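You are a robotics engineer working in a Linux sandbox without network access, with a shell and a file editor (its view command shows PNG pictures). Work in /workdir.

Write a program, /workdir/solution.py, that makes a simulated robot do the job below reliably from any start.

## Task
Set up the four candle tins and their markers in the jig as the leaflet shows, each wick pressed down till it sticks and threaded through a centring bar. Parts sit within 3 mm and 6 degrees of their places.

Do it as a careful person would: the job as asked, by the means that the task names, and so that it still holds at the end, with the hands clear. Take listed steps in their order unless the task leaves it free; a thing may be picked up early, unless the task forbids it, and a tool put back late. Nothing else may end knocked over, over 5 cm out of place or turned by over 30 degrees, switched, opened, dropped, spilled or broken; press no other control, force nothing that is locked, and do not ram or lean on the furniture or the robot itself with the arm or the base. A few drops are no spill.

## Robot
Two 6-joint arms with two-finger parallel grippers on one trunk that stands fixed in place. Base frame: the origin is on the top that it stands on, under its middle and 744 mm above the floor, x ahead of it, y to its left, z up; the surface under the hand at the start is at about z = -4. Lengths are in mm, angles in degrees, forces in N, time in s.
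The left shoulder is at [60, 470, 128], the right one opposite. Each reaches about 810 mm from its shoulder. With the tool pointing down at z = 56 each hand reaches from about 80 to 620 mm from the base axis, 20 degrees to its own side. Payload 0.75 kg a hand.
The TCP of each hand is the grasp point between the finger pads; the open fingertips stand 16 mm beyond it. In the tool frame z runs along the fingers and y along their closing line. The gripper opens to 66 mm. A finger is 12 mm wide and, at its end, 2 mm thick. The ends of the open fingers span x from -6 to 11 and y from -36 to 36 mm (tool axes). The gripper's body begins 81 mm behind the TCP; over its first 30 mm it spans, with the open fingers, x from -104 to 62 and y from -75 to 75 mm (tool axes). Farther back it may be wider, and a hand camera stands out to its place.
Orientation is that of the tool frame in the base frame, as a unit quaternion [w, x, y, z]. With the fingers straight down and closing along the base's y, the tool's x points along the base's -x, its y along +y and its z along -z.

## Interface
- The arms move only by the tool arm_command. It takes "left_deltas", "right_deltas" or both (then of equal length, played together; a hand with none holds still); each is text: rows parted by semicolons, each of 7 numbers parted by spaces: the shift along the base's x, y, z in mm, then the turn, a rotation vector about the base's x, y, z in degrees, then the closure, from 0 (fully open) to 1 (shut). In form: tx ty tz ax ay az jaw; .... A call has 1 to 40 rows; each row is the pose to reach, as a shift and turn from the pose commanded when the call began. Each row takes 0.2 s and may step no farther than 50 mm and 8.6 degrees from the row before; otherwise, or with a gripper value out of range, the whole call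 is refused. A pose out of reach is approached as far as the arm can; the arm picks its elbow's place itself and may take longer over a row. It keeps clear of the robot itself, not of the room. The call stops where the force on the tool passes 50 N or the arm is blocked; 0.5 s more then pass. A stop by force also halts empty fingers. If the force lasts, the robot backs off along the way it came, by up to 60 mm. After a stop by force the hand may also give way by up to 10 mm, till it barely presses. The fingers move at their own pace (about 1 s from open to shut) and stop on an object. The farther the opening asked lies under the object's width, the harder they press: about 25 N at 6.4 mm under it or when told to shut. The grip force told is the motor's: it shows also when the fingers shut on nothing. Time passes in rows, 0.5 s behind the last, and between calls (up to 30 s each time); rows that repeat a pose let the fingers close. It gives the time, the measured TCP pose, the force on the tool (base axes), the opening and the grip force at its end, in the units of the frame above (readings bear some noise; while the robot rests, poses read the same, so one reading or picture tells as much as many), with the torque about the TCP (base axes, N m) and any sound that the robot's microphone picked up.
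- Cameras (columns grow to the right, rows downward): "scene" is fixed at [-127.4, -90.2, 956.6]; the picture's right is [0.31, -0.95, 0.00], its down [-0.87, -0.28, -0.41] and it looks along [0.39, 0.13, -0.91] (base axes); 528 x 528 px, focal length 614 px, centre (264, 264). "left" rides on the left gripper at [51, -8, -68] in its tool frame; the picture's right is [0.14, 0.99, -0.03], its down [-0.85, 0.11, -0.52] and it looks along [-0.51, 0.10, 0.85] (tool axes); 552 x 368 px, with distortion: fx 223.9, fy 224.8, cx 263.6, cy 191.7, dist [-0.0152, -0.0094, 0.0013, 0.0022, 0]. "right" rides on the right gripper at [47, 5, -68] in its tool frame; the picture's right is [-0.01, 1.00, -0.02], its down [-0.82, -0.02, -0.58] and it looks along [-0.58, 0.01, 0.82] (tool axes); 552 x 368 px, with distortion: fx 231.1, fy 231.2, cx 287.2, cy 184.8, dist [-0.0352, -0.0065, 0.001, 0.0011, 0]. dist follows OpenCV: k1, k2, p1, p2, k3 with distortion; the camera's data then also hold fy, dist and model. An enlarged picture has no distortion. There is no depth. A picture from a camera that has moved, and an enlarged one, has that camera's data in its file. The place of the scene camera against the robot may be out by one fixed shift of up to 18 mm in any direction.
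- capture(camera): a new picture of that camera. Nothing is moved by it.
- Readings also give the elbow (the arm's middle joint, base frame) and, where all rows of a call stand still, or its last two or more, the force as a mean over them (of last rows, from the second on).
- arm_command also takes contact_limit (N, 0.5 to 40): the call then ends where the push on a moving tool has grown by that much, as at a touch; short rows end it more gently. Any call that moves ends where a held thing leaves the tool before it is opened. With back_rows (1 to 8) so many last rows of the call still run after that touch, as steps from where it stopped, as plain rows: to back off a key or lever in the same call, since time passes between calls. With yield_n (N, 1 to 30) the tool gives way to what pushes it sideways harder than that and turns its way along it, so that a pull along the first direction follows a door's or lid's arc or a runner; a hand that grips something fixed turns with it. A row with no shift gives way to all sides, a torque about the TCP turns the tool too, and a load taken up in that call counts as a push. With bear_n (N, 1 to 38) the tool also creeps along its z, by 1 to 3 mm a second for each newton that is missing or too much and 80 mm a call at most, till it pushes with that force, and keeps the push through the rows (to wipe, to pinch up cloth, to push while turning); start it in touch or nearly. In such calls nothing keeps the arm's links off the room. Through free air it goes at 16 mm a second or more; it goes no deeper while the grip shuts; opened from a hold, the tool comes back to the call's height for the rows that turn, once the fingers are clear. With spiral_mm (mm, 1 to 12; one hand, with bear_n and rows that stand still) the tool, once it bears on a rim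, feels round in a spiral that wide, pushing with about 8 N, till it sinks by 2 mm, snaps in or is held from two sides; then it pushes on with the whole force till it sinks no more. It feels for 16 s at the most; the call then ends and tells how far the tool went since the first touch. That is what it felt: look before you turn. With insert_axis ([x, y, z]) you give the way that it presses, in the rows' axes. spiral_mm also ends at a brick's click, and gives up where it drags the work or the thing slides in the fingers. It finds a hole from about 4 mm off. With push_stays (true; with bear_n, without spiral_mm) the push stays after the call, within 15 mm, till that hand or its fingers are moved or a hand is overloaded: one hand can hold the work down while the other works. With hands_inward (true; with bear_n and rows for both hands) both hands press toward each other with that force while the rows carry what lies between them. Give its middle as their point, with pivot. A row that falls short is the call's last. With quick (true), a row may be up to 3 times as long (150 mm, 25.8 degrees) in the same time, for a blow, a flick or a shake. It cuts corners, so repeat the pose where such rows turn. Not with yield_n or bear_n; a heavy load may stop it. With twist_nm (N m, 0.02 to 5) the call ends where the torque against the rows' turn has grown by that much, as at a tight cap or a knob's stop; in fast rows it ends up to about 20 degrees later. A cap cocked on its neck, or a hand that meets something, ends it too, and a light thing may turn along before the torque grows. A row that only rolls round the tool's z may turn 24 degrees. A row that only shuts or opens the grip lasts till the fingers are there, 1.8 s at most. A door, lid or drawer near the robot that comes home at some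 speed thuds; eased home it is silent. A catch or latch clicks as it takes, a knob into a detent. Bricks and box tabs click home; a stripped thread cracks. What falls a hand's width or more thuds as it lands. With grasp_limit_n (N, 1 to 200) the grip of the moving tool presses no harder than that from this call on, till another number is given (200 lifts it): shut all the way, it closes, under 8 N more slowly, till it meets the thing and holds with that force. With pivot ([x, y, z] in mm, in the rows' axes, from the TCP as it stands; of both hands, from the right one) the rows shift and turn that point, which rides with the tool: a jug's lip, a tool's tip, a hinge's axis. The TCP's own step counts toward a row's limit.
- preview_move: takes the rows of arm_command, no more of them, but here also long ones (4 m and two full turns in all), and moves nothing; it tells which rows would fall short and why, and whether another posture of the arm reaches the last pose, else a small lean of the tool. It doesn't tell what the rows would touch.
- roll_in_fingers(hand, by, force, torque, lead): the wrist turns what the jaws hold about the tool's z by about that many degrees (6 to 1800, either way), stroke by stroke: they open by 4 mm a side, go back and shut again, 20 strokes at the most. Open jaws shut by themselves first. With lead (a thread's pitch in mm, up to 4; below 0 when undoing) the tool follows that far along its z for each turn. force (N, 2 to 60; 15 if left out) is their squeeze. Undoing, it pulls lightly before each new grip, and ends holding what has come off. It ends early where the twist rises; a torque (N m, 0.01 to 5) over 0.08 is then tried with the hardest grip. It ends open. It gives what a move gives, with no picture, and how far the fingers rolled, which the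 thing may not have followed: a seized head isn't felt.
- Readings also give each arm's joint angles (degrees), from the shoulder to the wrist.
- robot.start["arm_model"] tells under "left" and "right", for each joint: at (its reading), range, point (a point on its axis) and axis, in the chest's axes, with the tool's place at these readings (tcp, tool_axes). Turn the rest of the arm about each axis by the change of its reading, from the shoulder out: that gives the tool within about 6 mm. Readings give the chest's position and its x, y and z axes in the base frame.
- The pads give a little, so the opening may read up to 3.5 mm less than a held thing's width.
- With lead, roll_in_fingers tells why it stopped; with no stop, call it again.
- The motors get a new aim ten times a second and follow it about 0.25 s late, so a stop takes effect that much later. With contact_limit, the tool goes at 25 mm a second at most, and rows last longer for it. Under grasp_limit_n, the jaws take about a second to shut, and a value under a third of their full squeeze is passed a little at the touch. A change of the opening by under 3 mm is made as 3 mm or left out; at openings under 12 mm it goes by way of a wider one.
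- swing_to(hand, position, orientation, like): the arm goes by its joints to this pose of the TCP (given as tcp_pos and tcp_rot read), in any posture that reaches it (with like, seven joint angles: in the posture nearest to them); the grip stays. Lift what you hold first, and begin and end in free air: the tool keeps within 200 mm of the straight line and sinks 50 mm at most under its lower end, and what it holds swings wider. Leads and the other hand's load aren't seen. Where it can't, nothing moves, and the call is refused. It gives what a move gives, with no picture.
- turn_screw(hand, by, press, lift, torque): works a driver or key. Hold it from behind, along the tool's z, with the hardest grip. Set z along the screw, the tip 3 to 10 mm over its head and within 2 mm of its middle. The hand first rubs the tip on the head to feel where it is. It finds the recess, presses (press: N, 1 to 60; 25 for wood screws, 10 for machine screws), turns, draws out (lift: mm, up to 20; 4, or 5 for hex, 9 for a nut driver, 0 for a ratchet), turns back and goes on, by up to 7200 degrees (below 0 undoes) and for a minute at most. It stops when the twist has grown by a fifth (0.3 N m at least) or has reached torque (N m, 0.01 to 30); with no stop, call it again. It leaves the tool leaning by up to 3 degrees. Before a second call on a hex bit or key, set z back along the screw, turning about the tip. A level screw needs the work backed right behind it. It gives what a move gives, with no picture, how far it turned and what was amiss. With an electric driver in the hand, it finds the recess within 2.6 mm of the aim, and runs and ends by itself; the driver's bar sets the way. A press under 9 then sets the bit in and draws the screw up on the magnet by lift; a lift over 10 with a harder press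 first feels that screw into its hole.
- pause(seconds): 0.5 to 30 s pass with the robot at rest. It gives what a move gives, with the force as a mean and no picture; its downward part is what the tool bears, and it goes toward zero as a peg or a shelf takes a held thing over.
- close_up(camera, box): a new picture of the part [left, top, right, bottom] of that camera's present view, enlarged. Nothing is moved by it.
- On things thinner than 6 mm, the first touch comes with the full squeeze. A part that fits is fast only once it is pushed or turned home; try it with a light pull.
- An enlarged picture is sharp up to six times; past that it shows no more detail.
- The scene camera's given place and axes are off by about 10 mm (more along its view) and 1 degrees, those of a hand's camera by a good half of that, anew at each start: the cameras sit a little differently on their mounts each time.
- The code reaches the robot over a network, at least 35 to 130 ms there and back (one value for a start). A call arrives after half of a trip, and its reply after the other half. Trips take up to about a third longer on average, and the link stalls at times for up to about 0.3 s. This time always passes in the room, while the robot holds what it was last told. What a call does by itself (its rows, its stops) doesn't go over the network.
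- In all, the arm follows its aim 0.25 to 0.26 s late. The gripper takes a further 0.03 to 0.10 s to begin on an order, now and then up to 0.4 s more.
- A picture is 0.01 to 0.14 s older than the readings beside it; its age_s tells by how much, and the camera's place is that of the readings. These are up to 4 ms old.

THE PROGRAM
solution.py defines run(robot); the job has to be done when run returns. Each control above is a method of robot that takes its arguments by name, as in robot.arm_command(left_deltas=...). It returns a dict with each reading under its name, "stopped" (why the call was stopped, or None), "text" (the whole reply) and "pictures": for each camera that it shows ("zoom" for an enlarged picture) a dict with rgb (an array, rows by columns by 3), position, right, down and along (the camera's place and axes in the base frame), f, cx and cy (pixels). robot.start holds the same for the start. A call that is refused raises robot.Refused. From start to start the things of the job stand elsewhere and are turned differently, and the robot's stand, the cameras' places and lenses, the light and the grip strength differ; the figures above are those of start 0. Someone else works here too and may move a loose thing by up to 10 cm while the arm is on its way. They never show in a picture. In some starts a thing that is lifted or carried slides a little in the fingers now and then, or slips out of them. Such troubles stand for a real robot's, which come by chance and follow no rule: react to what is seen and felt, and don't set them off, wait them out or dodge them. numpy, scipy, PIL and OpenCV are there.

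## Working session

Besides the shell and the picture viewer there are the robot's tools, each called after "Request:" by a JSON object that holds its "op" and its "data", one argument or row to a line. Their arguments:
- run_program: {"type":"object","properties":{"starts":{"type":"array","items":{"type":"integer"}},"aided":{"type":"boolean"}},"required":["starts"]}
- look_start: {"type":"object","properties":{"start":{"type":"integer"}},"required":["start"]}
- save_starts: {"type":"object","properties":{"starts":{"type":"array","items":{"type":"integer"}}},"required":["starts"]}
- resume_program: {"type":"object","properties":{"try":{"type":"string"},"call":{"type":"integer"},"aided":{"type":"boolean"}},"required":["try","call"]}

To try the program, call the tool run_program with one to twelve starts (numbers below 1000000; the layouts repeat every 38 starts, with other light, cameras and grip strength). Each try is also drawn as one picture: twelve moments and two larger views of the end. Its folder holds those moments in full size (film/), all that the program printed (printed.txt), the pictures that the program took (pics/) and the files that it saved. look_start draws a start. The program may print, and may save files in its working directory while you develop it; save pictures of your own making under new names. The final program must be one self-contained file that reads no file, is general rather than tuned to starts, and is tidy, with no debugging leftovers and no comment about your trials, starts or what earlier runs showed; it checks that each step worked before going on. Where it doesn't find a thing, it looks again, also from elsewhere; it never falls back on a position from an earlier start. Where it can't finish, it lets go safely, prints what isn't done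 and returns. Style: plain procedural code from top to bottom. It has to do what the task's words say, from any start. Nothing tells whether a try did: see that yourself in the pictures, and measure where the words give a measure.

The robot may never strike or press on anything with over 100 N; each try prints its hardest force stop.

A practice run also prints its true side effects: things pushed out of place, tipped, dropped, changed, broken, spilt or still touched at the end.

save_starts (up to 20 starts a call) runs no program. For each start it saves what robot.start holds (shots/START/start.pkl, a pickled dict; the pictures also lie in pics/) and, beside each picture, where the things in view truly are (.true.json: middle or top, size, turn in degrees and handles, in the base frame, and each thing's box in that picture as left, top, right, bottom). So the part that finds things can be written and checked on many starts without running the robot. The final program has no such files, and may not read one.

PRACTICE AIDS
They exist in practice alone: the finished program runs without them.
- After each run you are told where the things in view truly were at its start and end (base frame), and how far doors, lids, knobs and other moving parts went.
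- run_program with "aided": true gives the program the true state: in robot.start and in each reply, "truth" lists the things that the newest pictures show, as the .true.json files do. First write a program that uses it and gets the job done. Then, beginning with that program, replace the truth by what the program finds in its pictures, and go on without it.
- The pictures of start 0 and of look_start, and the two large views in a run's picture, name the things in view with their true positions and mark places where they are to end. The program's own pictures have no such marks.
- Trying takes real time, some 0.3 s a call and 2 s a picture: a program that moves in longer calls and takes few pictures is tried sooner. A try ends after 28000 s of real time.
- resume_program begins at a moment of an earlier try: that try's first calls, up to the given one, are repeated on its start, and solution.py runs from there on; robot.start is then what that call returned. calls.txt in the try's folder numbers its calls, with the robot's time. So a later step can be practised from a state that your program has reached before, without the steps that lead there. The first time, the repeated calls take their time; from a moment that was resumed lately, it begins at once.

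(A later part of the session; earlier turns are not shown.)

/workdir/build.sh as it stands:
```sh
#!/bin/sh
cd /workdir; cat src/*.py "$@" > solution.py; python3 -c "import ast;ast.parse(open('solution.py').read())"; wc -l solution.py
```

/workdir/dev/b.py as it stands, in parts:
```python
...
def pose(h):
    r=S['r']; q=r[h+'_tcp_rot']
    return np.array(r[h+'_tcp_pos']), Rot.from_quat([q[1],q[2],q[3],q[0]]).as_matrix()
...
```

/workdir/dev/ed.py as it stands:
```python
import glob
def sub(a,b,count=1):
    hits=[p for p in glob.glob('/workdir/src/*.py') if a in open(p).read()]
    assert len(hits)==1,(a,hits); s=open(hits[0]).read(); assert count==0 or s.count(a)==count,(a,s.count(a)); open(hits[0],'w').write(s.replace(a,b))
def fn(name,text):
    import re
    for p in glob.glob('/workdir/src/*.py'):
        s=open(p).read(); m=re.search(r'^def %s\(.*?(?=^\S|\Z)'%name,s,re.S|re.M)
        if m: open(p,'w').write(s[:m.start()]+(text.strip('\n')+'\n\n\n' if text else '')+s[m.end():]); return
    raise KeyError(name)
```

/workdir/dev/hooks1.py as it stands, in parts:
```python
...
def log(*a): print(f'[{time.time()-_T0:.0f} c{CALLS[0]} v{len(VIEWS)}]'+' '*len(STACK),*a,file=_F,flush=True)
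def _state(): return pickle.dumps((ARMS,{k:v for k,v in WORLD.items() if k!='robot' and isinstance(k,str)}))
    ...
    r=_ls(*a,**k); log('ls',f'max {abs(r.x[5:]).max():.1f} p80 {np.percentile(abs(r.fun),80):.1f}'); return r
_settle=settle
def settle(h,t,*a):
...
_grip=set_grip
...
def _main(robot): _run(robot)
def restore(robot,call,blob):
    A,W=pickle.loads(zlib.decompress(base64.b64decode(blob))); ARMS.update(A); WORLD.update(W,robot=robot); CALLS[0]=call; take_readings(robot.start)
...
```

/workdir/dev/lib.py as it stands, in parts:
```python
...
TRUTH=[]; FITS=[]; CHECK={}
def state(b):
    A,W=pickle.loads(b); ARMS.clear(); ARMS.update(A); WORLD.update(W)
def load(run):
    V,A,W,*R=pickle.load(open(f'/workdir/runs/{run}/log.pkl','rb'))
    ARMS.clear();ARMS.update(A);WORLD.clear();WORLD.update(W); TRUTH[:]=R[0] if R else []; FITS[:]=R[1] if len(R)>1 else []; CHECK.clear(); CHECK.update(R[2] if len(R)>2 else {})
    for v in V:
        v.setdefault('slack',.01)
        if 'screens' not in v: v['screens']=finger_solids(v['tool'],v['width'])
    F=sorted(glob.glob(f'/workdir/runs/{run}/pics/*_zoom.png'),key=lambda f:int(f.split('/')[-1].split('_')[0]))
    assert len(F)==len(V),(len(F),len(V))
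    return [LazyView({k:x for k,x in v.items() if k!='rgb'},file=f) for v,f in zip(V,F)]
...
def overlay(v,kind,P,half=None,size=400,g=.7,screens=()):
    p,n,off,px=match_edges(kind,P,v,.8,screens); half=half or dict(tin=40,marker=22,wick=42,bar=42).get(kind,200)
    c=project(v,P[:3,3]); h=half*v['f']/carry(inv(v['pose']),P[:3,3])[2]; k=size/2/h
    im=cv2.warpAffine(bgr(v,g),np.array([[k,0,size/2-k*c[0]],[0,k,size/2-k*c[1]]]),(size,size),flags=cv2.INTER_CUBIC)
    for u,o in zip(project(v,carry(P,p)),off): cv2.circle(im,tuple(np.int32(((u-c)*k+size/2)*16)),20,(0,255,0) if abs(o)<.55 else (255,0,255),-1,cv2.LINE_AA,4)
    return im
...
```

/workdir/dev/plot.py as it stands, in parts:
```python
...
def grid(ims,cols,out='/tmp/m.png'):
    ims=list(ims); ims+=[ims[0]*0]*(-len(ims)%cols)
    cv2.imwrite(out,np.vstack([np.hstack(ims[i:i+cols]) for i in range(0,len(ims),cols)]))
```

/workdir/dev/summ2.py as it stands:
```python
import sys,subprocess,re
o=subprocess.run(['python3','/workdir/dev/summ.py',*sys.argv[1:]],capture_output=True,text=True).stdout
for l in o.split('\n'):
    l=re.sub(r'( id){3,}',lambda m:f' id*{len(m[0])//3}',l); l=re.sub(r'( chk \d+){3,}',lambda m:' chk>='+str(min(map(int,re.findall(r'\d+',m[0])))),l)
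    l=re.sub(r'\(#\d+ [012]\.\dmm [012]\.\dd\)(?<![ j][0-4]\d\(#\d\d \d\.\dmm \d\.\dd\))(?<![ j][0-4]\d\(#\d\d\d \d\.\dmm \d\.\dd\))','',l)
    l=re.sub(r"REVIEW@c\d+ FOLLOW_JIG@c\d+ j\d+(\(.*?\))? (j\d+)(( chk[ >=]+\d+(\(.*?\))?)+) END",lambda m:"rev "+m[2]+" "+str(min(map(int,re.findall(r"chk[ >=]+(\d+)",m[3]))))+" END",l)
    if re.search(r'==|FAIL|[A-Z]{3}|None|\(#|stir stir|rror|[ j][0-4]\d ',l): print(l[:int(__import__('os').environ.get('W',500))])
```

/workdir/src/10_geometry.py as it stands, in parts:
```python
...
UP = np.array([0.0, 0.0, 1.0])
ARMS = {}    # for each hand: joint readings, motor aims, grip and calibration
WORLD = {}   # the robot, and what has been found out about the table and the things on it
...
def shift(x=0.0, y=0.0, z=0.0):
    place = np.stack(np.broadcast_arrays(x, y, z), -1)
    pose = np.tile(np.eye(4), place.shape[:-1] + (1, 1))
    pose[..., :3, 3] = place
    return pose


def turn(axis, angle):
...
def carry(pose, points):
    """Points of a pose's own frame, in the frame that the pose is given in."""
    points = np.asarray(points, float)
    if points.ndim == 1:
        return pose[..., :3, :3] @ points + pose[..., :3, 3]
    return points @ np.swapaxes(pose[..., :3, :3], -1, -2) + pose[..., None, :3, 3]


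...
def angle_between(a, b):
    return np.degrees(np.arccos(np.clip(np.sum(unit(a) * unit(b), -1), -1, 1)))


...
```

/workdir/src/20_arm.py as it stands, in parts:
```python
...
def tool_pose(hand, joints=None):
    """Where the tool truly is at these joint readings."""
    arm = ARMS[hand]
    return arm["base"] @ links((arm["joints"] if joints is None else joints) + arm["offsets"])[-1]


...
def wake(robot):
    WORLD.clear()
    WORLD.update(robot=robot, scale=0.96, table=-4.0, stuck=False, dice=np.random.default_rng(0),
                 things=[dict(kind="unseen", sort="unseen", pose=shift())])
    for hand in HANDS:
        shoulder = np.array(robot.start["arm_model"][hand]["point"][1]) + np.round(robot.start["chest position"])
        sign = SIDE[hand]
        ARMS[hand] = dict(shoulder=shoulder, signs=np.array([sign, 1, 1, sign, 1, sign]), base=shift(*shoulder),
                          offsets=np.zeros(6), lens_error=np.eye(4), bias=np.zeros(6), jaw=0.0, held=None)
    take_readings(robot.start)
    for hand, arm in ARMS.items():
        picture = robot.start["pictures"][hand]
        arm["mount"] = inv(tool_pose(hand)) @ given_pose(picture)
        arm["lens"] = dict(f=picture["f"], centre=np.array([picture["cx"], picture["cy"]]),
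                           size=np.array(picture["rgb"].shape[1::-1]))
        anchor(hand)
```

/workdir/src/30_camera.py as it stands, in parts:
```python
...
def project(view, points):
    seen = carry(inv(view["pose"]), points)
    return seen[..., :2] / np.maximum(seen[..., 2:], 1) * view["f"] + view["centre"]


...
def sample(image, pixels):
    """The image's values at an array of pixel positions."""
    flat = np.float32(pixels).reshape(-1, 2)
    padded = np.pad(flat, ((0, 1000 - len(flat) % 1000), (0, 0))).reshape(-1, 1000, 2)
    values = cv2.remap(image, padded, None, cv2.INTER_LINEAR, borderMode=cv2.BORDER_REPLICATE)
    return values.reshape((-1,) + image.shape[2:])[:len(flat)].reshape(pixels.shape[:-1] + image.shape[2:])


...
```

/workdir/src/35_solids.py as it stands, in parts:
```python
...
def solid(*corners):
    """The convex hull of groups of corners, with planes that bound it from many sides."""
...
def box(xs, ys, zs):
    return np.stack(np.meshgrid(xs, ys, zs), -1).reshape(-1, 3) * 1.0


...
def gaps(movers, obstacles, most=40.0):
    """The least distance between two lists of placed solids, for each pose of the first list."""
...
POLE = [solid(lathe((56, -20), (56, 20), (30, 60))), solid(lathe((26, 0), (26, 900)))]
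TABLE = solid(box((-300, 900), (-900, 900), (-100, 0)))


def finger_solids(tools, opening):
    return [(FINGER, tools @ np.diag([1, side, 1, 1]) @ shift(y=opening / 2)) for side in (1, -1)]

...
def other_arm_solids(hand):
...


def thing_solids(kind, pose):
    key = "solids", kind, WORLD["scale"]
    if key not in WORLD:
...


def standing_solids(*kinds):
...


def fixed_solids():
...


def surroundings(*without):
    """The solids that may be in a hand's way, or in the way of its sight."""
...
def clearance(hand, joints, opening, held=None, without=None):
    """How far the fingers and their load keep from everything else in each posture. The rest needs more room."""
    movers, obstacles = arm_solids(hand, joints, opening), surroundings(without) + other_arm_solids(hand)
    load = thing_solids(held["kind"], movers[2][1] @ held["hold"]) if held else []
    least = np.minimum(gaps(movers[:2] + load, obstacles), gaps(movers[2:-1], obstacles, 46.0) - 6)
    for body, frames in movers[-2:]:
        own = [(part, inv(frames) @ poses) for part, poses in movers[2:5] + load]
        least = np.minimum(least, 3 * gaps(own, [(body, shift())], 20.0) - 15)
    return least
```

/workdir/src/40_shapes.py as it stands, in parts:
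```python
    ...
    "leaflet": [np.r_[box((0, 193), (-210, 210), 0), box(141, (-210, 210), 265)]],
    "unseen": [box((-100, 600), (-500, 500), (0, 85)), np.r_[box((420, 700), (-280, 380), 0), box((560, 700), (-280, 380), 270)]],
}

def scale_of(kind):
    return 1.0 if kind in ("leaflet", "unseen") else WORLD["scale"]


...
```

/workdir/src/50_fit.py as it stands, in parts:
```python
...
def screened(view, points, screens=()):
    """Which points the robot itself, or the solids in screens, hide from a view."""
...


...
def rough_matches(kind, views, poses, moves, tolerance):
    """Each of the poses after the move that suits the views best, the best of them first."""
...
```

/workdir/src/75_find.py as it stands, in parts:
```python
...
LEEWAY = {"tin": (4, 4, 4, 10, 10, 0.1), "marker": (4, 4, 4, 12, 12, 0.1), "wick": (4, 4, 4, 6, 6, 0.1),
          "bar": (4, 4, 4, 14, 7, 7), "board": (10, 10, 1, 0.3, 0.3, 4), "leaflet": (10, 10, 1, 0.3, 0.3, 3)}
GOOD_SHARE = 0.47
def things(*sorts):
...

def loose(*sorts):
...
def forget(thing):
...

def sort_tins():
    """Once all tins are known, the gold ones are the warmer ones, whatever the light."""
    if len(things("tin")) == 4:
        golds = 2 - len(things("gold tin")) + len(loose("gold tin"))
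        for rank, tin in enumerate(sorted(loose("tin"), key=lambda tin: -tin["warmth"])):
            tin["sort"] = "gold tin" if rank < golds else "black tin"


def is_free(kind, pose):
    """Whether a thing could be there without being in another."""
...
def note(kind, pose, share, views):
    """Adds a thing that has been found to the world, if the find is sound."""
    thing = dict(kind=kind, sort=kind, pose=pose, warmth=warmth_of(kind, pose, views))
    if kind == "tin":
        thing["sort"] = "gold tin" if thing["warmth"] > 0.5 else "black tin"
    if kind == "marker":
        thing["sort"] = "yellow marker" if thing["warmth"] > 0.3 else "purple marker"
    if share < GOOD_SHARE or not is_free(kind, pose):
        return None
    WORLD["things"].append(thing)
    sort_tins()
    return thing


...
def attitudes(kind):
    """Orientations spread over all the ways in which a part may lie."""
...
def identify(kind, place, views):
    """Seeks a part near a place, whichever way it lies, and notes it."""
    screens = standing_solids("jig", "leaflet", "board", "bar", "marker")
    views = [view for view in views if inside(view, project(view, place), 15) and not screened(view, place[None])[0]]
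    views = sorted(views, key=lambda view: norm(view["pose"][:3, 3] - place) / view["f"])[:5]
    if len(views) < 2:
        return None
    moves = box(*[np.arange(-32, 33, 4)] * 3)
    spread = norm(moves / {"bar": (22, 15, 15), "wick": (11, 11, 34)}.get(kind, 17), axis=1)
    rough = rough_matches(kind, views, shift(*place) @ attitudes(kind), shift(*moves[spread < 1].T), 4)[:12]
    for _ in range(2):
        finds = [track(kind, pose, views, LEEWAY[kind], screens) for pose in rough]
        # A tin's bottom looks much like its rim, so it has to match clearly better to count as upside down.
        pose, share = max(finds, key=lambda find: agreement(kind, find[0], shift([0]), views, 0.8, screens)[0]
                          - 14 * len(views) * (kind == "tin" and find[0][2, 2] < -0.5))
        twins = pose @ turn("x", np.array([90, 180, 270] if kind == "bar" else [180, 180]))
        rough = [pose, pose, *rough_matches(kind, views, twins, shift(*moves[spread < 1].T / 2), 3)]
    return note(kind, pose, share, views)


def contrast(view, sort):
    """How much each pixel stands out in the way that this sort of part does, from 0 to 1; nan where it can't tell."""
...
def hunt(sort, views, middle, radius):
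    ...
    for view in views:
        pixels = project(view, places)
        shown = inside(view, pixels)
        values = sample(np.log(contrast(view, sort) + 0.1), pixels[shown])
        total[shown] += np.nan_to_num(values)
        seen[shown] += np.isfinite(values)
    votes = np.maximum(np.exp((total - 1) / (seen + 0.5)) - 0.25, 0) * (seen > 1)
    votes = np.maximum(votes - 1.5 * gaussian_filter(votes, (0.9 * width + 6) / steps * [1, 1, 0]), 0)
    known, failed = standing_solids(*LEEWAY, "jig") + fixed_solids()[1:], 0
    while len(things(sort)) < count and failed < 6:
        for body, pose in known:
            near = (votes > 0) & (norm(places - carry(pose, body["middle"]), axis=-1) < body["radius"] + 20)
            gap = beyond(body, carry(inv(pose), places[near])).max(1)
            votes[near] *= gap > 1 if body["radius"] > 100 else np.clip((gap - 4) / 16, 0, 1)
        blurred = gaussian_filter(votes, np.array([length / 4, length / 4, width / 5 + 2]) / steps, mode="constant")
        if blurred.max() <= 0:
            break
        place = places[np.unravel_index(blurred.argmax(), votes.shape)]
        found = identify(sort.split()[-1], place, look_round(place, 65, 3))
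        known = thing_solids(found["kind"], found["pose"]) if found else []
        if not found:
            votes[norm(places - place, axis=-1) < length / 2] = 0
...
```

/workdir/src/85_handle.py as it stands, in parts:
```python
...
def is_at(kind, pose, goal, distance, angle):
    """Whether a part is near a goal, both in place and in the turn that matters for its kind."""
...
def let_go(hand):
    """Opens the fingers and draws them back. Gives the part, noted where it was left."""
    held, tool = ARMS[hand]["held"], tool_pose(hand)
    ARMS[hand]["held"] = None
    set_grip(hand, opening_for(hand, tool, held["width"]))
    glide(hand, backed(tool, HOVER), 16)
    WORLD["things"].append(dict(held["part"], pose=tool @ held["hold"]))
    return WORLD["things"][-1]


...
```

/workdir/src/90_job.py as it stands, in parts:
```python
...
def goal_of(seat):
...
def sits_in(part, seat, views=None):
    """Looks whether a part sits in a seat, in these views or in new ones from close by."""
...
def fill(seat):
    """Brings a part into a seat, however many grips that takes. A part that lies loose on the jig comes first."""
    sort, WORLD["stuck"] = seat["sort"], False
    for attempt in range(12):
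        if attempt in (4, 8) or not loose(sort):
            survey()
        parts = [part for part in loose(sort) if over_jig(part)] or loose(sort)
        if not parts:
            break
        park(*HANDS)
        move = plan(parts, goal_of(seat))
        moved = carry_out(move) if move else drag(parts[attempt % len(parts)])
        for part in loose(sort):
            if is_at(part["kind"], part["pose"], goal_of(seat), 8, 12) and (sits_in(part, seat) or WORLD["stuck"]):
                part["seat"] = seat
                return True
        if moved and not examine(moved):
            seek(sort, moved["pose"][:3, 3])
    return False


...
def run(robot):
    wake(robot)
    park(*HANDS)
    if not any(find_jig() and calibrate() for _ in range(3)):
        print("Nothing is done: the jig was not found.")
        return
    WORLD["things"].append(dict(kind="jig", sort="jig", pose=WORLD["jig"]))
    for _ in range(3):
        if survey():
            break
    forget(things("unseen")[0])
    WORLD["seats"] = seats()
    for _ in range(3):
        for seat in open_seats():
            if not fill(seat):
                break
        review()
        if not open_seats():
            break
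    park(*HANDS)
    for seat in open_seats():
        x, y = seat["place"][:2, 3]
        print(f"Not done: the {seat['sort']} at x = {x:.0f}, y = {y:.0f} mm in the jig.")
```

Request:
{"op": "run_program", "data": {
  "starts": [39,40,42,43],
  "aided": true
}}

```text
start 39: the program ran to its end; ended at 2380 s after 1357 calls; force stops 0; side effects: none; picture: runs/015_start39/film.png
truly, at the start (base frame, mm): wicking jig middle [275.0, 138.0, 10.0], turned -4.0 degrees; black candle tin middle [464.0, 471.0, 32.0], turned 42.0 degrees; black candle tin middle [337.0, 325.0, 32.0], turned 154.0 degrees; gold candle tin middle [329.0, 452.0, 32.0], turned 2.0 degrees; gold candle tin middle [415.0, 349.0, 32.0], turned -79.0 degrees; centring bar middle [239.0, -44.0, 3.0], turned 88.0 degrees; centring bar middle [372.0, -238.0, 9.0], turned 45.0 degrees; centring bar middle [414.0, 1.0, 3.0], turned -4.0 degrees; centring bar middle [492.0, -237.0, 3.0], turned 74.0 degrees; purple scent marker middle [199.0, 357.0, 13.0], turned -78.0 degrees; yellow scent marker middle [151.0, 363.0, 13.0], turned 26.0 degrees; tabbed wick middle [282.0, -69.0, 46.0], turned -64.0 degrees; tabbed wick middle [338.0, -71.0, 46.0], turned 85.0 degrees; tabbed wick middle [450.0, -73.0, 46.0], turned -47.0 degrees; tin board middle [353.0, 380.0, 4.0], turned -87.0 degrees; wick board middle [365.0, -129.0, 4.0], turned -91.0 degrees
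truly, at the end (base frame, mm): wicking jig middle [275.0, 138.0, 10.0], turned -4.0 degrees; black candle tin middle [297.0, 177.0, 32.0], turned -60.0 degrees; black candle tin middle [213.0, 183.0, 32.0], turned 161.0 degrees; gold candle tin middle [207.0, 100.0, 32.0], turned 9.0 degrees; gold candle tin middle [290.0, 94.0, 32.0], turned -29.0 degrees; centring bar middle [297.0, 178.0, 55.0], turned 176.0 degrees; centring bar middle [213.0, 183.0, 55.0], turned 176.0 degrees; centring bar middle [290.0, 93.0, 55.0], turned -4.0 degrees; centring bar middle [207.0, 99.0, 55.0], turned -4.0 degrees; purple scent marker middle [360.0, 174.0, 31.0], turned -47.0 degrees; yellow scent marker middle [354.0, 90.0, 31.0], turned -153.0 degrees; tabbed wick middle [207.0, 100.0, 51.0], turned 90.0 degrees; tabbed wick middle [297.0, 177.0, 51.0], turned -86.0 degrees; tabbed wick middle [213.0, 183.0, 51.0], turned -103.0 degrees; tabbed wick middle [290.0, 94.0, 51.0], turned -138.0 degrees; tin board middle [353.0, 380.0, 4.0], turned -87.0 degrees

start 40: the program ran to its end; ended at 1404 s after 835 calls; force stops 0; side effects: wt tin3 was dropped, not set down; picture: runs/015_start40/film.png
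truly, at the start (base frame, mm): wicking jig middle [296.0, 35.0, 8.0], turned -119.0 degrees; black candle tin middle [416.0, 368.0, 31.0], turned 125.0 degrees; black candle tin middle [415.0, 213.0, 31.0], turned 90.0 degrees; gold candle tin middle [318.0, 354.0, 31.0], turned -176.0 degrees; gold candle tin middle [314.0, 255.0, 31.0], turned 110.0 degrees; centring bar middle [63.0, -217.0, 1.0], turned 158.0 degrees; centring bar middle [166.0, -334.0, 13.0], turned 120.0 degrees; centring bar middle [232.0, -253.0, 19.0], turned 2.0 degrees; centring bar middle [280.0, -303.0, 19.0], turned 12.0 degrees; purple scent marker middle [89.0, 280.0, 11.0], turned -155.0 degrees; yellow scent marker middle [151.0, 222.0, 11.0], turned -162.0 degrees; tabbed wick middle [148.0, -177.0, 45.0], turned 166.0 degrees; tabbed wick middle [206.0, -185.0, 45.0], turned -129.0 degrees; tabbed wick middle [263.0, -192.0, 45.0], turned -44.0 degrees; tabbed wick middle [320.0, -200.0, 45.0], turned 174.0 degrees; wick board middle [226.0, -248.0, 2.0], turned -98.0 degrees
truly, at the end (base frame, mm): wicking jig middle [296.0, 35.0, 8.0], turned -119.0 degrees; black candle tin middle [367.0, 74.0, 31.0], turned 26.0 degrees; black candle tin middle [324.0, -3.0, 31.0], turned -15.0 degrees; gold candle tin middle [249.0, 39.0, 31.0], turned 65.0 degrees; gold candle tin middle [291.0, 115.0, 31.0], turned -1.0 degrees; centring bar middle [291.0, 115.0, 54.0], turned 61.0 degrees; centring bar middle [325.0, -2.0, 54.0], turned -119.0 degrees; centring bar middle [367.0, 74.0, 54.0], turned 61.0 degrees; centring bar middle [249.0, 39.0, 54.0], turned -119.0 degrees; purple scent marker middle [293.0, -61.0, 30.0], turned 50.0 degrees; yellow scent marker middle [217.0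, -18.0, 30.0], turned -118.0 degrees; tabbed wick middle [249.0, 39.0, 50.0], turned -15.0 degrees; tabbed wick middle [324.0, -3.0, 50.0], turned -142.0 degrees; tabbed wick middle [291.0, 115.0, 50.0], turned -47.0 degrees; tabbed wick middle [367.0, 74.0, 50.0], turned 135.0 degrees; tin board middle [344.0, 308.0, 2.0], turned -95.0 degrees

start 42: the program ran to its end; ended at 1388 s after 844 calls; force stops 0; side effects: none; picture: runs/015_start42/film.png
truly, at the start (base frame, mm): wicking jig middle [205.0, 82.0, 6.0], turned -92.0 degrees; black candle tin middle [261.0, 345.0, 30.0], turned -135.0 degrees; black candle tin middle [366.0, 372.0, 30.0], turned -91.0 degrees; gold candle tin middle [221.0, 277.0, 30.0], turned -103.0 degrees; gold candle tin middle [383.0, 294.0, 30.0], turned 73.0 degrees; centring bar middle [162.0, -230.0, 17.0], turned 15.0 degrees; centring bar middle [229.0, -317.0, 11.0], turned -57.0 degrees; centring bar middle [313.0, -294.0, 10.0], turned -83.0 degrees; centring bar middle [324.0, -191.0, 17.0], turned -148.0 degrees; purple scent marker middle [66.0, 269.0, 10.0], turned 28.0 degrees; yellow scent marker middle [16.0, 276.0, 10.0], turned 26.0 degrees; tabbed wick middle [172.0, -139.0, 44.0], turned 56.0 degrees; tabbed wick middle [232.0, -136.0, 44.0], turned -119.0 degrees; tabbed wick middle [291.0, -134.0, 44.0], turned 21.0 degrees; tabbed wick middle [351.0, -131.0, 44.0], turned -166.0 degrees; tin board middle [287.0, 309.0, 0.0], turned -93.0 degrees
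truly, at the end (base frame, mm): wicking jig middle [205.0, 82.0, 6.0], turned -92.0 degrees; black candle tin middle [252.0, 152.0, 30.0], turned 55.0 degrees; black candle tin middle [250.0, 62.0, 30.0], turned -117.0 degrees; gold candle tin middle [159.0, 65.0, 30.0], turned -167.0 degrees; gold candle tin middle [162.0, 154.0, 30.0], turned -37.0 degrees; centring bar middle [250.0, 63.0, 54.0], turned 88.0 degrees; centring bar middle [159.0, 66.0, 54.0], turned 88.0 degrees; centring bar middle [252.0, 152.0, 54.0], turned 89.0 degrees; centring bar middle [163.0, 154.0, 54.0], turned -91.0 degrees; purple scent marker middle [247.0, -6.0, 29.0], turned -139.0 degrees; yellow scent marker middle [158.0, -4.0, 29.0], turned 39.0 degrees; tabbed wick middle [252.0, 152.0, 50.0], turned -108.0 degrees; tabbed wick middle [162.0, 154.0, 50.0], turned 19.0 degrees; tabbed wick middle [250.0, 62.0, 50.0], turned 54.0 degrees; tabbed wick middle [159.0, 65.0, 50.0], turned 79.0 degrees; tin board middle [287.0, 309.0, 0.0], turned -93.0 degrees

start 43: the program ran to its end; ended at 1481 s after 893 calls; force stops 0; side effects: none; picture: runs/015_start43/film.png
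truly, at the start (base frame, mm): wicking jig middle [363.0, 56.0, 7.0], turned -90.0 degrees; black candle tin middle [422.0, 399.0, 30.0], turned 170.0 degrees; black candle tin middle [385.0, 277.0, 30.0], turned 88.0 degrees; gold candle tin middle [290.0, 387.0, 30.0], turned 34.0 degrees; gold candle tin middle [325.0, 250.0, 30.0], turned 40.0 degrees; centring bar middle [232.0, -235.0, 11.0], turned -11.0 degrees; centring bar middle [312.0, -228.0, 18.0], turned -123.0 degrees; centring bar middle [355.0, -277.0, 18.0], turned -93.0 degrees; centring bar middle [468.0, -265.0, 18.0], turned -134.0 degrees; purple scent marker middle [162.0, 270.0, 11.0], turned 25.0 degrees; yellow scent marker middle [171.0, 404.0, 11.0], turned 154.0 degrees; tabbed wick middle [264.0, -167.0, 43.0], turned -65.0 degrees; tabbed wick middle [320.0, -160.0, 43.0], turned -135.0 degrees; tabbed wick middle [375.0, -153.0, 43.0], turned 77.0 degrees; tabbed wick middle [431.0, -147.0, 43.0], turned 160.0 degrees; wick board middle [354.0, -214.0, 2.0], turned -83.0 degrees
truly, at the end (base frame, mm): wicking jig middle [363.0, 56.0, 7.0], turned -90.0 degrees; black candle tin middle [405.0, 37.0, 30.0], turned -30.0 degrees; black candle tin middle [405.0, 122.0, 30.0], turned -64.0 degrees; gold candle tin middle [320.0, 123.0, 30.0], turned -32.0 degrees; gold candle tin middle [321.0, 38.0, 30.0], turned -39.0 degrees; centring bar middle [405.0, 123.0, 52.0], turned -90.0 degrees; centring bar middle [405.0, 37.0, 52.0], turned -90.0 degrees; centring bar middle [322.0, 38.0, 52.0], turned -90.0 degrees; centring bar middle [320.0, 123.0, 52.0], turned -92.0 degrees; purple scent marker middle [404.0, -26.0, 28.0], turned -131.0 degrees; yellow scent marker middle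 [321.0, -26.0, 28.0], turned 116.0 degrees; tabbed wick middle [405.0, 122.0, 49.0], turned -129.0 degrees; tabbed wick middle [321.0, 38.0, 49.0], turned 123.0 degrees; tabbed wick middle [405.0, 37.0, 49.0], turned -52.0 degrees; tabbed wick middle [320.0, 123.0, 49.0], turned 149.0 degrees; tin board middle [326.0, 308.0, 2.0], turned -86.0 degrees
```

```bash
cd /workdir && W=1100 python3 dev/summ2.py 015 | sed -E 's/travel:FAIL@c[0-9]+ put:FAIL@c[0-9]+ put:FAIL@c[0-9]+//g'
```

```text
== 015_start39
max 0.9 p80 0.9 max 0.9 p80 0.9 SURVEY@c65 id*14 survey:FAIL@c208 SURVEY@c208 id*14
c415 black tin: L1,0 70 SAY drop tin [326.7 241.2 150.7] 10 19 REPLY@c426 arm_command ['heard: thud']  SEEK@c429 id L1,0 79 j70 j86 | 70 69 78 chk 88
c507 wick: L10,10 97 SAY drop wick [302.4 175.5 184.2] 39 44 REPLY@c516 arm_command ['heard: thud']  SEEK@c519 id:None/wick id:None/wick id:None/wick id L20,20 91 j88 j85 | 85 lower:FAIL@c569 put:FAIL@c570 j87 j84 | 89 75 settle:FAIL@c594 lower:FAIL@c594 | 80(#38 1.9mm 4.0d) 74 settle:FAIL@c615 lower:FAIL@c615 | 86 78 snap chk 78
c719 wick: plan:FAIL@c720 DRAG@c720 id plan:FAIL@c727 DRAG@c727 id:None/wick SEEK@c733 id:None/wick id R20,5>rest 33(#55 0.1mm 0.0d) take:FAIL@c758 id plan:FAIL@c765 DRAG@c765 id SURVEY@c777 id*7 L20,15>rest 67 | 81 89 90 id L34,60>rest 86 | 93 88 91 id L0,0 95 j84 j92 | 84 67 snap chk 80
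c1002 bar: R1,0>rest 97 SAY drop bar [329.3 -82.1 157.6] 15 29 REPLY@c1013 arm_command ['heard: thud']  SEEK@c1016 id R18,0>rest 90 | 79 76 73 id L0,0 99 j88 j99 | 77 76 64 chk 83
c1218 yellow marker: L10,10 86 SAY drop marker [339.1 118.1 164.9] 12 17 REPLY@c1228 arm_command ['heard: thud']  SEEK@c1231 id L19,20>rest 86 | 76 77 83 id L41,50 93 j98 j92 | 95 92 96 chk 94
c1311 purple marker: L1,0 69 j88 j86 | 79 81 63 chk 94 rev j99 61 END 2015s c1357 SAY t0.6/0 t1.4/0 t1.5/0 t2.2/0 w1.5/0 w2.2/0 w0.6/0 w1.4/0 b0.5/0/0 b2.2/0/0 b1.5/0/0 b2.3/0/0 m0.6/0 m0.7/0
== 015_start40
max 0.6 p80 0.8 max 0.6 p80 0.7 SURVEY@c65 id*14
c306 gold tin: L1,0 69 SAY drop tin [288.  111.4 118.9] 20 21  SEEK@c319 id:None/tin id:None/tin id chk 88
c351 wick: R20,20 85 SAY drop wick [308.1 -46.6 194.8] 25 51  SEEK@c364 id:None/wick id:None/wick id L30,5>rest 23(#24 0.0mm 0.0d) take:FAIL@c396 id R26,20 96 j98 j95 | 84 84 snap chk 88
c619 bar: R0,0 90 SAY drop bar [ 282.3 -301.6  108.4] 1 16  SEEK@c632 id R1,0 88 j90 j97 | 83 79 66 chk 88
c759 yellow marker: L0,0 95 SAY drop marker [149.3 220.8 100.9] 1 14  SEEK@c772 id L51,40 97 j98 j95 | 93 94 97 chk 93 rev j97 69 END 1151s c835 SAY t0.5/0 t1.2/0 t0.5/0 t0.2/0 w0.2/0 w1.2/0 w0.5/0 w0.5/0 b0.3/0/0 b1.2/0/0 b0.5/0/0 b1.2/0/0 m0.9/0 m0.4/0
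== 015_start42
max 1.4 p80 1.1 max 1.4 p80 1.1 SURVEY@c65 id*14
c238 gold tin: L1,0 76 SAY drop tin [197.2 125.3 159.5] 8 14 REPLY@c248 arm_command ['heard: thud']  SEEK@c251 id:None/tin id:None/tin id:None/tin id L1,0 66 j77 j92 | 77 75 83 chk 91
c483 wick: R0,0 52 SAY drop wick [329.8 -72.7 206.5] 8 21 REPLY@c493 arm_command ['heard: thud']  SEEK@c496 id R0,0 93 j87 j85 | 86 83 snap chk 80
c674 bar: R25,50>rest 92 SAY drop bar [ 212.6 -280.   128.4] 4 23  SEEK@c686 id R0,0 93 j97 j94 | 74 80 stir 68 chk 84
c737 purple marker: L0,0 93 SAY drop marker [109.8 155.6 168.4] 7 17 REPLY@c747 arm_command ['heard: thud']  SEEK@c750 id L41,50 87 j90 j97 | 94 93 96 chk 79
c798 yellow marker: L0,0 95 j86 j85 | 88 82 81 chk 83 rev j95 77 END 1165s c844 SAY t0.9/0 t2.4/0 t1.7/0 t1.9/0 w1.7/0 w1.9/0 w1.0/0 w2.5/0 b1.6/0/1 b2.4/0/1 b1.7/0/0 b3.3/0/0 m1.5/0 m1.4/0
== 015_start43
max 1.0 p80 0.7 max 1.0 p80 0.7 SURVEY@c65 id*14
c209 black tin: L0,0 77 SAY drop tin [391.5 275.7 186.8] 4 16 REPLY@c220 arm_command ['heard: thud']  SEEK@c223 id L0,0 78 j82 j92 | 73 67 65 chk 87
c472 wick: R10,10 91 SAY drop wick [ 324.9 -146.4  214.4] 5 14 REPLY@c481 arm_command ['heard: thud']  SEEK@c484 id R10,10 93 j99 j95 | 89 84 snap chk 78
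c527 bar: R4,30 32(#54 0.1mm 0.0d) take:FAIL@c531 id R4,30 99 j100 j97 | 96 97 87 chk 88
c601 bar: R20,20 61 take:FAIL@c609 id:None/bar SEEK@c615 id R20,20 99 j88 j98 | 89 87 73 chk 84
c664 bar: R10,10 59 SAY drop bar [ 362.7 -248.1  136.1] 6 33 REPLY@c673 arm_command ['heard: thud']  SEEK@c676 id R30,60>rest 92 | 79 82 86 id R40,50 84 j98 j95 | 83 89 89 chk 86
c759 purple marker: L10,10 95 j93 j89 | 88 91 stir stir 84 chk 97
c795 yellow marker: L11,10 95 SAY drop marker [331.3 115.1 178.3] 15 24  SEEK@c808 id L10,0>rest 70 | 85 84 84 id R42,50 78 j96 j100 | 93 95 94 chk 94 rev j92 63 END 1234s c893 SAY t0.8/0 t0.9/0 t1.4/0 t2.0/0 w1.6/0 w2.1/0 w1.1/0 w1.2/0 b2.0/0/0 b1.8/0/-2 b0.1/0/0 b1.3/0/0 m0.9/0 m0.9/0
```

```bash
cd /workdir && export OMP_NUM_THREADS=1 OPENBLAS_NUM_THREADS=1 && cat > dev/lg.py <<'EOF'
import sys,re
run,a,b,pat=sys.argv[1],int(sys.argv[2]),int(sys.argv[3]),sys.argv[4]
for l in open(f'/workdir/runs/{run}/log.txt'):
    m=re.match(r'\[\d+ c(\d+) (v\d+)\] *(.*)',l)
    if m and a<=int(m[1])<=b and re.match(pat,m[3]): print('c'+m[1],m[2],re.sub(r'\[ +','[',re.sub(' +',' ',m[3]))[:170])
EOF
cat > dev/tr.py <<'EOF'
exec(open('dev/lib.py').read())
V=load(sys.argv[1])
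for n in map(int,sys.argv[3:]): print(n,[(x['centre'],x['tilt']) for x in TRUTH[n] if sys.argv[2] in x['name'].split()[-1]])
EOF
python3 dev/lg.py 015_start39 519 570 'identify|plan|lower'; python3 dev/lg.py 015_start39 719 880 'identify wick|plan|drag .*\.\.\.'; python3 dev/lg.py 015_start40 364 410 'identify|plan'
```

```text
c533 v228 identify wick [266.8 100.5 70. ] #3 = None
c539 v231 identify wick [365.8 61.5 30. ] #3 = None
c545 v234 identify wick [185.8 49.5 2. ] #3 = None
c551 v237 identify wick [275.8 40.5 2. ] #3 = wick[265. 54. 4.1]t83.1
c552 v237 plan #4 [298.3 176.2 50. ]t0.0 = <left wick[336.9 -73.5 44.9]t0.1 cost 0.9 lean 20,20 spot [-2.1 0. 19.6] -> [298.3 176.2 50. ]t0.0 True>
c565 v240 lower left [298.5 176.1 49.9]t0.0 True [0.3 -0.4 0.2]t0.0 ...
c569 v242 lower = None
c720 v279 plan (wick[265. 54. 4.1]t83.1) [207.5 99. 50. ]t0.0 = None
c720 v279 drag wick[265. 54. 4.1]t83.1 ...
c726 v282 identify wick [265. 54. 4.1] #3 = wick[258.5 54.6 0.4]t91.7
c727 v282 plan (wick[258.5 54.6 0.4]t91.7) [207.5 99. 50. ]t0.0 = None
c727 v282 drag wick[258.5 54.6 0.4]t91.7 ...
c733 v285 identify wick [258.5 54.6 0.4] #3 = None
c747 v292 identify wick [399.5 9.6 30. ] #3 = None
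c754 v295 identify wick [243.5 -35.4 30. ] #3 = wick[248.2 -46.6 10.6]t89.8
c755 v295 plan (wick[248.2 -46.6 10.6]t89.8) [207.5 99. 50. ]t0.0 = <right wick[248.2 -46.6 10.6]t89.8 cost 47.7 lean 20,5 spot [1. 0. -18.7] -> [420. -100. 16.4]t94.6 False>
c764 v299 identify wick [248.2 -46.6 10.6] #3 = wick[248.1 -49.9 11. ]t90.3
c765 v299 plan (wick[248.1 -49.9 11. ]t90.3) [207.5 99. 50. ]t0.0 = None
c765 v299 drag wick[248.1 -49.9 11. ]t90.3 ...
c777 v302 identify wick [225.7 -49.3 11. ] #3 = wick[236.3 -45. 4.2]t88.5
c834 v329 identify wick [313.1 178.4 40.8] #3 = wick[280. 168.2 48.5]t129.4
c872 v347 plan (wick[280. 168.2 48.5]t129.4) [207.5 99. 50. ]t0.0 = <left wick[280. 168.2 48.5]t129.4 cost 42.2 lean 20,15 spot [-0.9 0. -18.4] -> [80. 120. -0.7]t94.6 False>
c379 v159 identify wick [395.2 25.4 68.4] #3 = None
c385 v162 identify wick [299.2 100.4 68.4] #3 = None
c392 v165 identify wick [341.2 -16.6 68.4] #3 = wick[324.8 -34.6 65.1]t129.6
c393 v165 plan (wick[324.8 -34.6 65.1]t129.6) [289.4 115.7 50. ]t0.0 = <left wick[324.8 -34.6 65.1]t129.6 cost 41.3 lean 30,5 spot [-1. 0. -19.1] -> [220. 180. -2.2]t94.6 False>
c403 v169 identify wick [324.8 -34.6 65.1] #3 = wick[318.5 -17.3 44.4]t46.2
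c404 v169 plan (wick[318.5 -17.3 44.4]t46.2) [289.4 115.7 50. ]t0.0 = <right wick[318.5 -17.3 44.4]t46.2 cost 1.3 lean 26,20 spot [-2.1 0. 20.4] -> [289.4 115.7 50. ]t0.0 True>
```

```bash
cd /workdir && export OMP_NUM_THREADS=1 OPENBLAS_NUM_THREADS=1 && cat > /tmp/e.py <<'EOF'
exec(open('dev/ed.py').read())
sub('''        for part in loose(sort):
            if is_at(part["kind"], part["pose"], goal_of(seat), 8, 12) and (sits_in(part, seat) or WORLD["stuck"]):
''','''        for part in loose(sort):
            near = is_at(part["kind"], part["pose"], goal_of(seat), 8, 12)
            if near and (part.get("set down") and sits_in(part, seat) or WORLD["stuck"]):
''')
sub('''dict(held["part"], pose=tool @ held["hold"]))''','''{**held["part"], "pose": tool @ held["hold"], "set down": True})''')
EOF
python3 /tmp/e.py
python3 - <<'EOF'
p='/workdir/dev/hooks1.py'; s=open(p).read()
s=s.replace("_settle=settle","""_identify=identify
def identify(kind,place,views):
    CHECK[CALLS[0],'identify']=_state(); CHECK[CALLS[0],'args']=(kind,place,[v['n'] for v in views]); return _identify(kind,place,views)
_settle=settle""",1)
open(p,'w').write(s)
EOF
cat > dev/mkresume.py <<'EOF'
import sys,pickle,zlib,base64
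run,call=sys.argv[1],int(sys.argv[2]); C=pickle.load(open(f'/workdir/runs/{run}/log.pkl','rb'))[5]
print(f"\ndef _main(robot):\n    restore(robot,{call},{base64.b64encode(zlib.compress(C[call,'fill']))!r})\n    _body()\n")
EOF
cat > dev/hooks_drop2.py <<'EOF'

_follow2=follow; _RNG=[]; _LEFT=[0]; _PLAN=dict(tin=0,wick=2,bar=0,marker=0); _LAST='wick'
def follow(h,path,*a,**k):
    held=ARMS[h]['held']
    if held and STACK[-2:]==['put','travel'] and _LEFT[0]>0 and held['final']:
        if not _RNG: _RNG.append(np.random.default_rng(int(abs(WORLD['jig'][0,3])*100)))
        _LEFT[0]-=1; n=max(1,int((len(path)-1)*_RNG[0].uniform(0,1))); _follow2(h,path[:n]); ARMS[h]['jaw']=max(0,1-(held['width']+20)/66); _follow2(h,path[n:n+5])
        log('SAY drop',held['kind'],tool_pose(h)[:3,3].round()); _grip(h,0); return False
    return _follow2(h,path,*a,**k)
_fill2=fill
def fill(seat):
    _LEFT[0]=_PLAN[seat['sort'].split()[-1]]; return _fill2(seat)
_seats2=seats
def seats():
    S=_seats2(); return S[:max(i for i,s in enumerate(S) if s['sort'].endswith(_LAST))+1]
EOF
cat > /tmp/t.py <<'EOF'
exec(open('dev/lib.py').read())
ims=[]
_note=note
def note(kind,pose,share,views):
    axis=carry(pose,box(0,0,np.arange(-25,35,4))*WORLD['scale']); vals=[np.nanmedian(np.r_[sample(contrast(v,'wick'),project(v,axis))[~screened(v,axis,surroundings())],np.nan]) for v in views]
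    x=min([x for x in TRUTH[views[0]['n']] if x['name'].endswith('wick')],key=lambda x:norm(x['centre']-pose[:3,3]))
    print(f'{share:.2f}',pose[:3,3].round(),round(angle_between(pose[:3,2],UP)),np.array(vals),x['centre'],x['tilt']); ims.extend(overlay(v,kind,pose,size=200,screens=surroundings()) for v in views)
for run,L in (('015_start39',[(519,237,(275.8,40.5,2)),(733,295,(243.5,-35.4,30)),(777,329,(313.1,178.4,40.8)),(777,329,(290,172,45))]),('015_start40',[(364,165,(341.2,-16.6,68.4)),(364,169,(324.8,-34.6,65.1))])):
    V=load(run)
    for c,n,p in L:
        state(CHECK[c,'survey' if c==777 else 'seek']); identify('wick',np.array(p,float),V[n-3:n])
grid(ims,6)
EOF
rm -f /tmp/m.png; python3 -W ignore /tmp/t.py
```

```text
0.72 [292.  52.   4.] 82 [ 0. nan nan] [338.0, -71.0, 46.0] 0
0.53 [248. -47.  11.] 90 [0.05 0.08 0.07] [291.0, 95.0, 51.0] 0
0.70 [280. 168.  48.] 130 [1. 1. 1.] [283.0, 173.0, 46.0] 50
0.73 [284. 171.  45.] 50 [1. 1. 1.] [283.0, 173.0, 46.0] 50
0.39 [329. -22.  70.] 84 [0.43 1.   1.  ] [320.0, -19.0, 44.0] 46
0.90 [319. -17.  44.] 46 [1. 1. 1.] [320.0, -19.0, 44.0] 46
```

View /tmp/m.png

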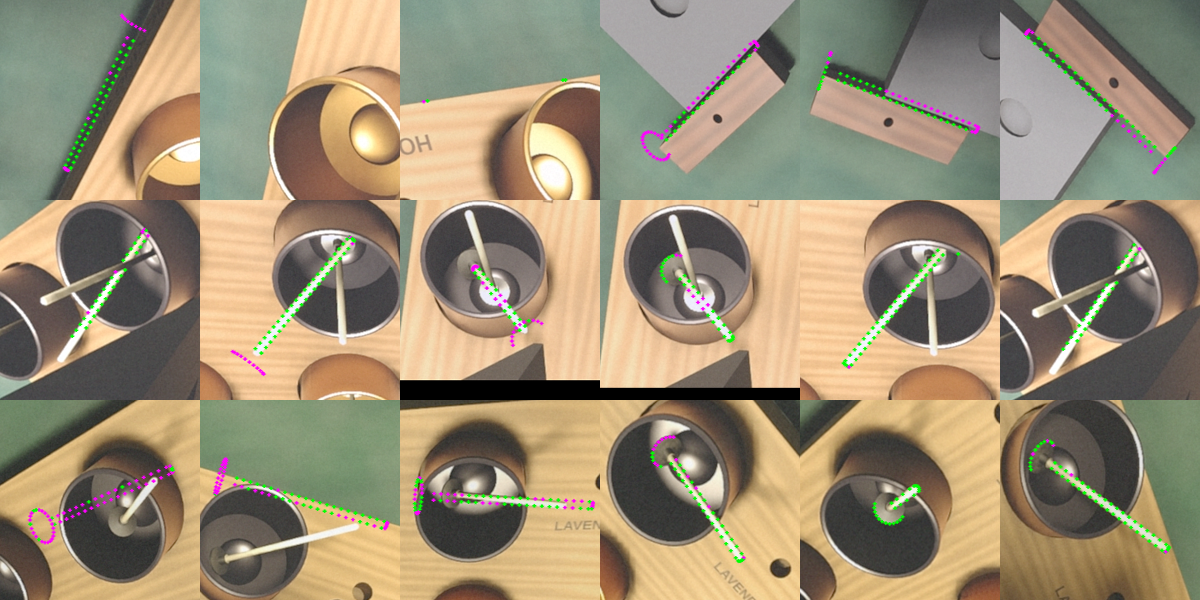

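```bash
cd /workdir && export OMP_NUM_THREADS=1 OPENBLAS_NUM_THREADS=1 && cat > /tmp/e.py <<'EOF'
exec(open('dev/ed.py').read())
sub('''def sort_tins():''','''def is_cord(pose, views):
    """Whether a pale line runs along a wick in two of the views, for any straight edge suits its shape."""
    line = carry(pose, box(0, 0, np.arange(-24, 35, 4)))
    values = [sample(contrast(view, "wick"), project(view, line))[~screened(view, line, surroundings())] for view in views]
    return sum(np.sum(value > 0.4) > max(0.6 * len(value), 3) for value in values) >= 2


def sort_tins():''')
sub('''    if share < GOOD_SHARE or not is_free(kind, pose):''','''    if share < GOOD_SHARE or not is_free(kind, pose) or kind == "wick" and not is_cord(pose, views):''')
sub('''    screens = standing_solids("jig", "leaflet", "board", "bar", "marker")\n''','''    screens = surroundings()\n''')
sub('''"wick": (11, 11, 34)}''','''"wick": (15, 15, 34)}''')
sub('''        twins = pose @ turn("x", np.array([90, 180, 270] if kind == "bar" else [180, 180]))
        rough = [pose, pose, *rough''','''        twins = pose @ turn("x", np.array([90, 180, 270] if kind == "bar" else [180, 180]))
        rough = [pose, pose, *twins, *rough''')
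sub('''    known, failed = standing_solids(*LEEWAY, "jig") + fixed_solids()[1:], 0''','''    known, failed = (surroundings(*things("unseen")) if sort == "wick" else standing_solids(*LEEWAY, "jig") + fixed_solids()), 0''')
sub("np.clip((gap - 4) / 16, 0, 1)","np.clip((gap - 4) / min(width, 16), 0, 1)")
sub("    screens = surroundings()\n","    screens = surroundings(*things(\"unseen\"))\n")
sub("~screened(view, line, surroundings())] for view in views]","~screened(view, line, screens)] for view in views]")
sub("    line = carry(pose, box(0, 0, np.arange(-24, 35, 4)))\n","    line, screens = carry(pose, box(0, 0, np.arange(-24, 35, 4))), surroundings(*things(\"unseen\"))\n")
EOF
python3 /tmp/e.py; sed -i 's/^def note(kind,pose,share,views):/def note(kind,pose,share,views):\n    print(is_cord(pose,views),end=" ")/' /tmp/t.py; time python3 -W ignore /tmp/t.py; grep -n "def screens_for" -A4 src/85_handle.py
```

```text
False 0.68 [298.  50.   9.] 90 [ 0. nan nan] [338.0, -71.0, 46.0] 0
False 0.53 [248. -47.  11.] 90 [0.05 0.08 0.07] [291.0, 95.0, 51.0] 0
True 0.91 [296. 175.  51.] 0 [1. 1. 1.] [296.0, 178.0, 51.0] 0
True 0.91 [284. 171.  45.] 50 [1. 1. 1.] [283.0, 173.0, 46.0] 50
True 0.58 [321. -15.  46.] 41 [1.   0.46 1.  ] [320.0, -19.0, 44.0] 46
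True 0.92 [319. -17.  44.] 46 [1. 1. 1.] [320.0, -19.0, 44.0] 46
84:def screens_for(kind, part=None):
85-    """What may hide a part. A wick's tab is seen down in the pocket."""
86-    return surroundings(part, *things("jig") * (kind == "wick"))
87-
88-
real	0m14.730s
user	0m14.441s
sys	0m0.300s
```

```bash
cd /workdir && export OMP_NUM_THREADS=1 OPENBLAS_NUM_THREADS=1 && cat > /tmp/e.py <<'EOF'
exec(open('dev/ed.py').read())
sub('''surroundings(*things("unseen"))''','surroundings()',0)
sub('''    "unseen": [box((-100, 600), (-500, 500), (0, 85)), np.r_[box((420, 700), (-280, 380), 0), box((560, 700), (-280, 380), 270)]],\n''','')
sub('''kind in ("leaflet", "unseen")''','kind == "leaflet"')
sub('''stuck=False, dice=np.random.default_rng(0),
                 things=[dict(kind="unseen", sort="unseen", pose=shift())])''','''things=[], surveyed=False, stuck=False, dice=np.random.default_rng(0))''')
sub('''TABLE = solid(box((-300, 900), (-900, 900), (-100, 0)))
''','''TABLE = solid(box((-300, 900), (-900, 900), (-100, 0)))
# Where the parts and the leaflet may stand; the hands keep out of there till the table has been surveyed.
UNSEEN = [(solid(box((-100, 600), (-500, 500), (0, 85))), shift()),
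          (solid(box((420, 700), (-280, 380), 0), box((560, 700), (-280, 380), 270)), shift())]
''')
sub('''surroundings(without) + other_arm_solids(hand)
''','''surroundings(without) + other_arm_solids(hand)
    obstacles += [] if WORLD["surveyed"] else UNSEEN
''')
sub('''    forget(things("unseen")[0])\n''','''    WORLD["surveyed"] = True\n''')
fn('is_free','''
def is_free(kind, poses):
    """Whether a thing could be there without being in another, or being one that is known already."""
    solids = [(TABLE, shift(z=WORLD["table"]))] + standing_solids("board", "leaflet", kind)
    core = solid(box(*[(-1, 1)] * 3))
    return (gaps(thing_solids(kind, poses), solids) > -6) & (gaps([(core, poses)], standing_solids(kind)) > 0)
''')
sub("not is_free(kind, pose) or","not is_free(kind, pose[None])[0] or")
sub('''    rough = rough_matches(kind, views, shift(*place) @ attitudes(kind), shift(*moves[spread < 1].T), 4)[:12]
''','''    rough = rough_matches(kind, views, shift(*place) @ attitudes(kind), shift(*moves[spread < 1].T), 4)
    rough = rough[np.argsort(~is_free(kind, shift(z=3) @ rough), kind="stable")[:14]]
''')
sub('''                          - 14 * len(views) * (kind == "tin" and find[0][2, 2] < -0.5))''','''                          - 14 * len(views) * (kind == "tin" and find[0][2, 2] < -0.5) + 999 * is_free(kind, find[0][None])[0])''')
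EOF
python3 /tmp/e.py; python3 - <<'EOF'
p='/workdir/dev/lib.py'; s=open(p).read()
s=s.replace("ARMS.update(A); WORLD.update(W)\n","ARMS.update(A); WORLD.update(W); _fix()\ndef _fix():\n    WORLD.setdefault('surveyed',True); WORLD['things']=[t for t in WORLD.get('things',[]) if t['kind']!='unseen']\n")
s=s.replace("WORLD.clear();WORLD.update(W);","WORLD.clear();WORLD.update(W);_fix();")
open(p,'w').write(s)
EOF
time python3 -W ignore /tmp/t.py; ./build.sh dev/hooks1.py dev/hooks_drop2.py && python3 -c "import solution"
```

```text
False 0.59 [296.  50.   9.] 90 [ 0. nan nan] [338.0, -71.0, 46.0] 0
False 0.53 [248. -47.  11.] 90 [0.05 0.08 0.07] [291.0, 95.0, 51.0] 0
True 0.77 [282. 170.  46.] 130 [1. 1. 1.] [283.0, 173.0, 46.0] 50
True 0.91 [284. 171.  45.] 50 [1. 1. 1.] [283.0, 173.0, 46.0] 50
True 0.49 [318. -18.  47.] 40 [1. 1. 1.] [320.0, -19.0, 44.0] 46
True 0.92 [319. -17.  44.] 46 [1. 1. 1.] [320.0, -19.0, 44.0] 46
1706 solution.py
real	0m15.735s
user	0m15.435s
sys	0m0.308s
```

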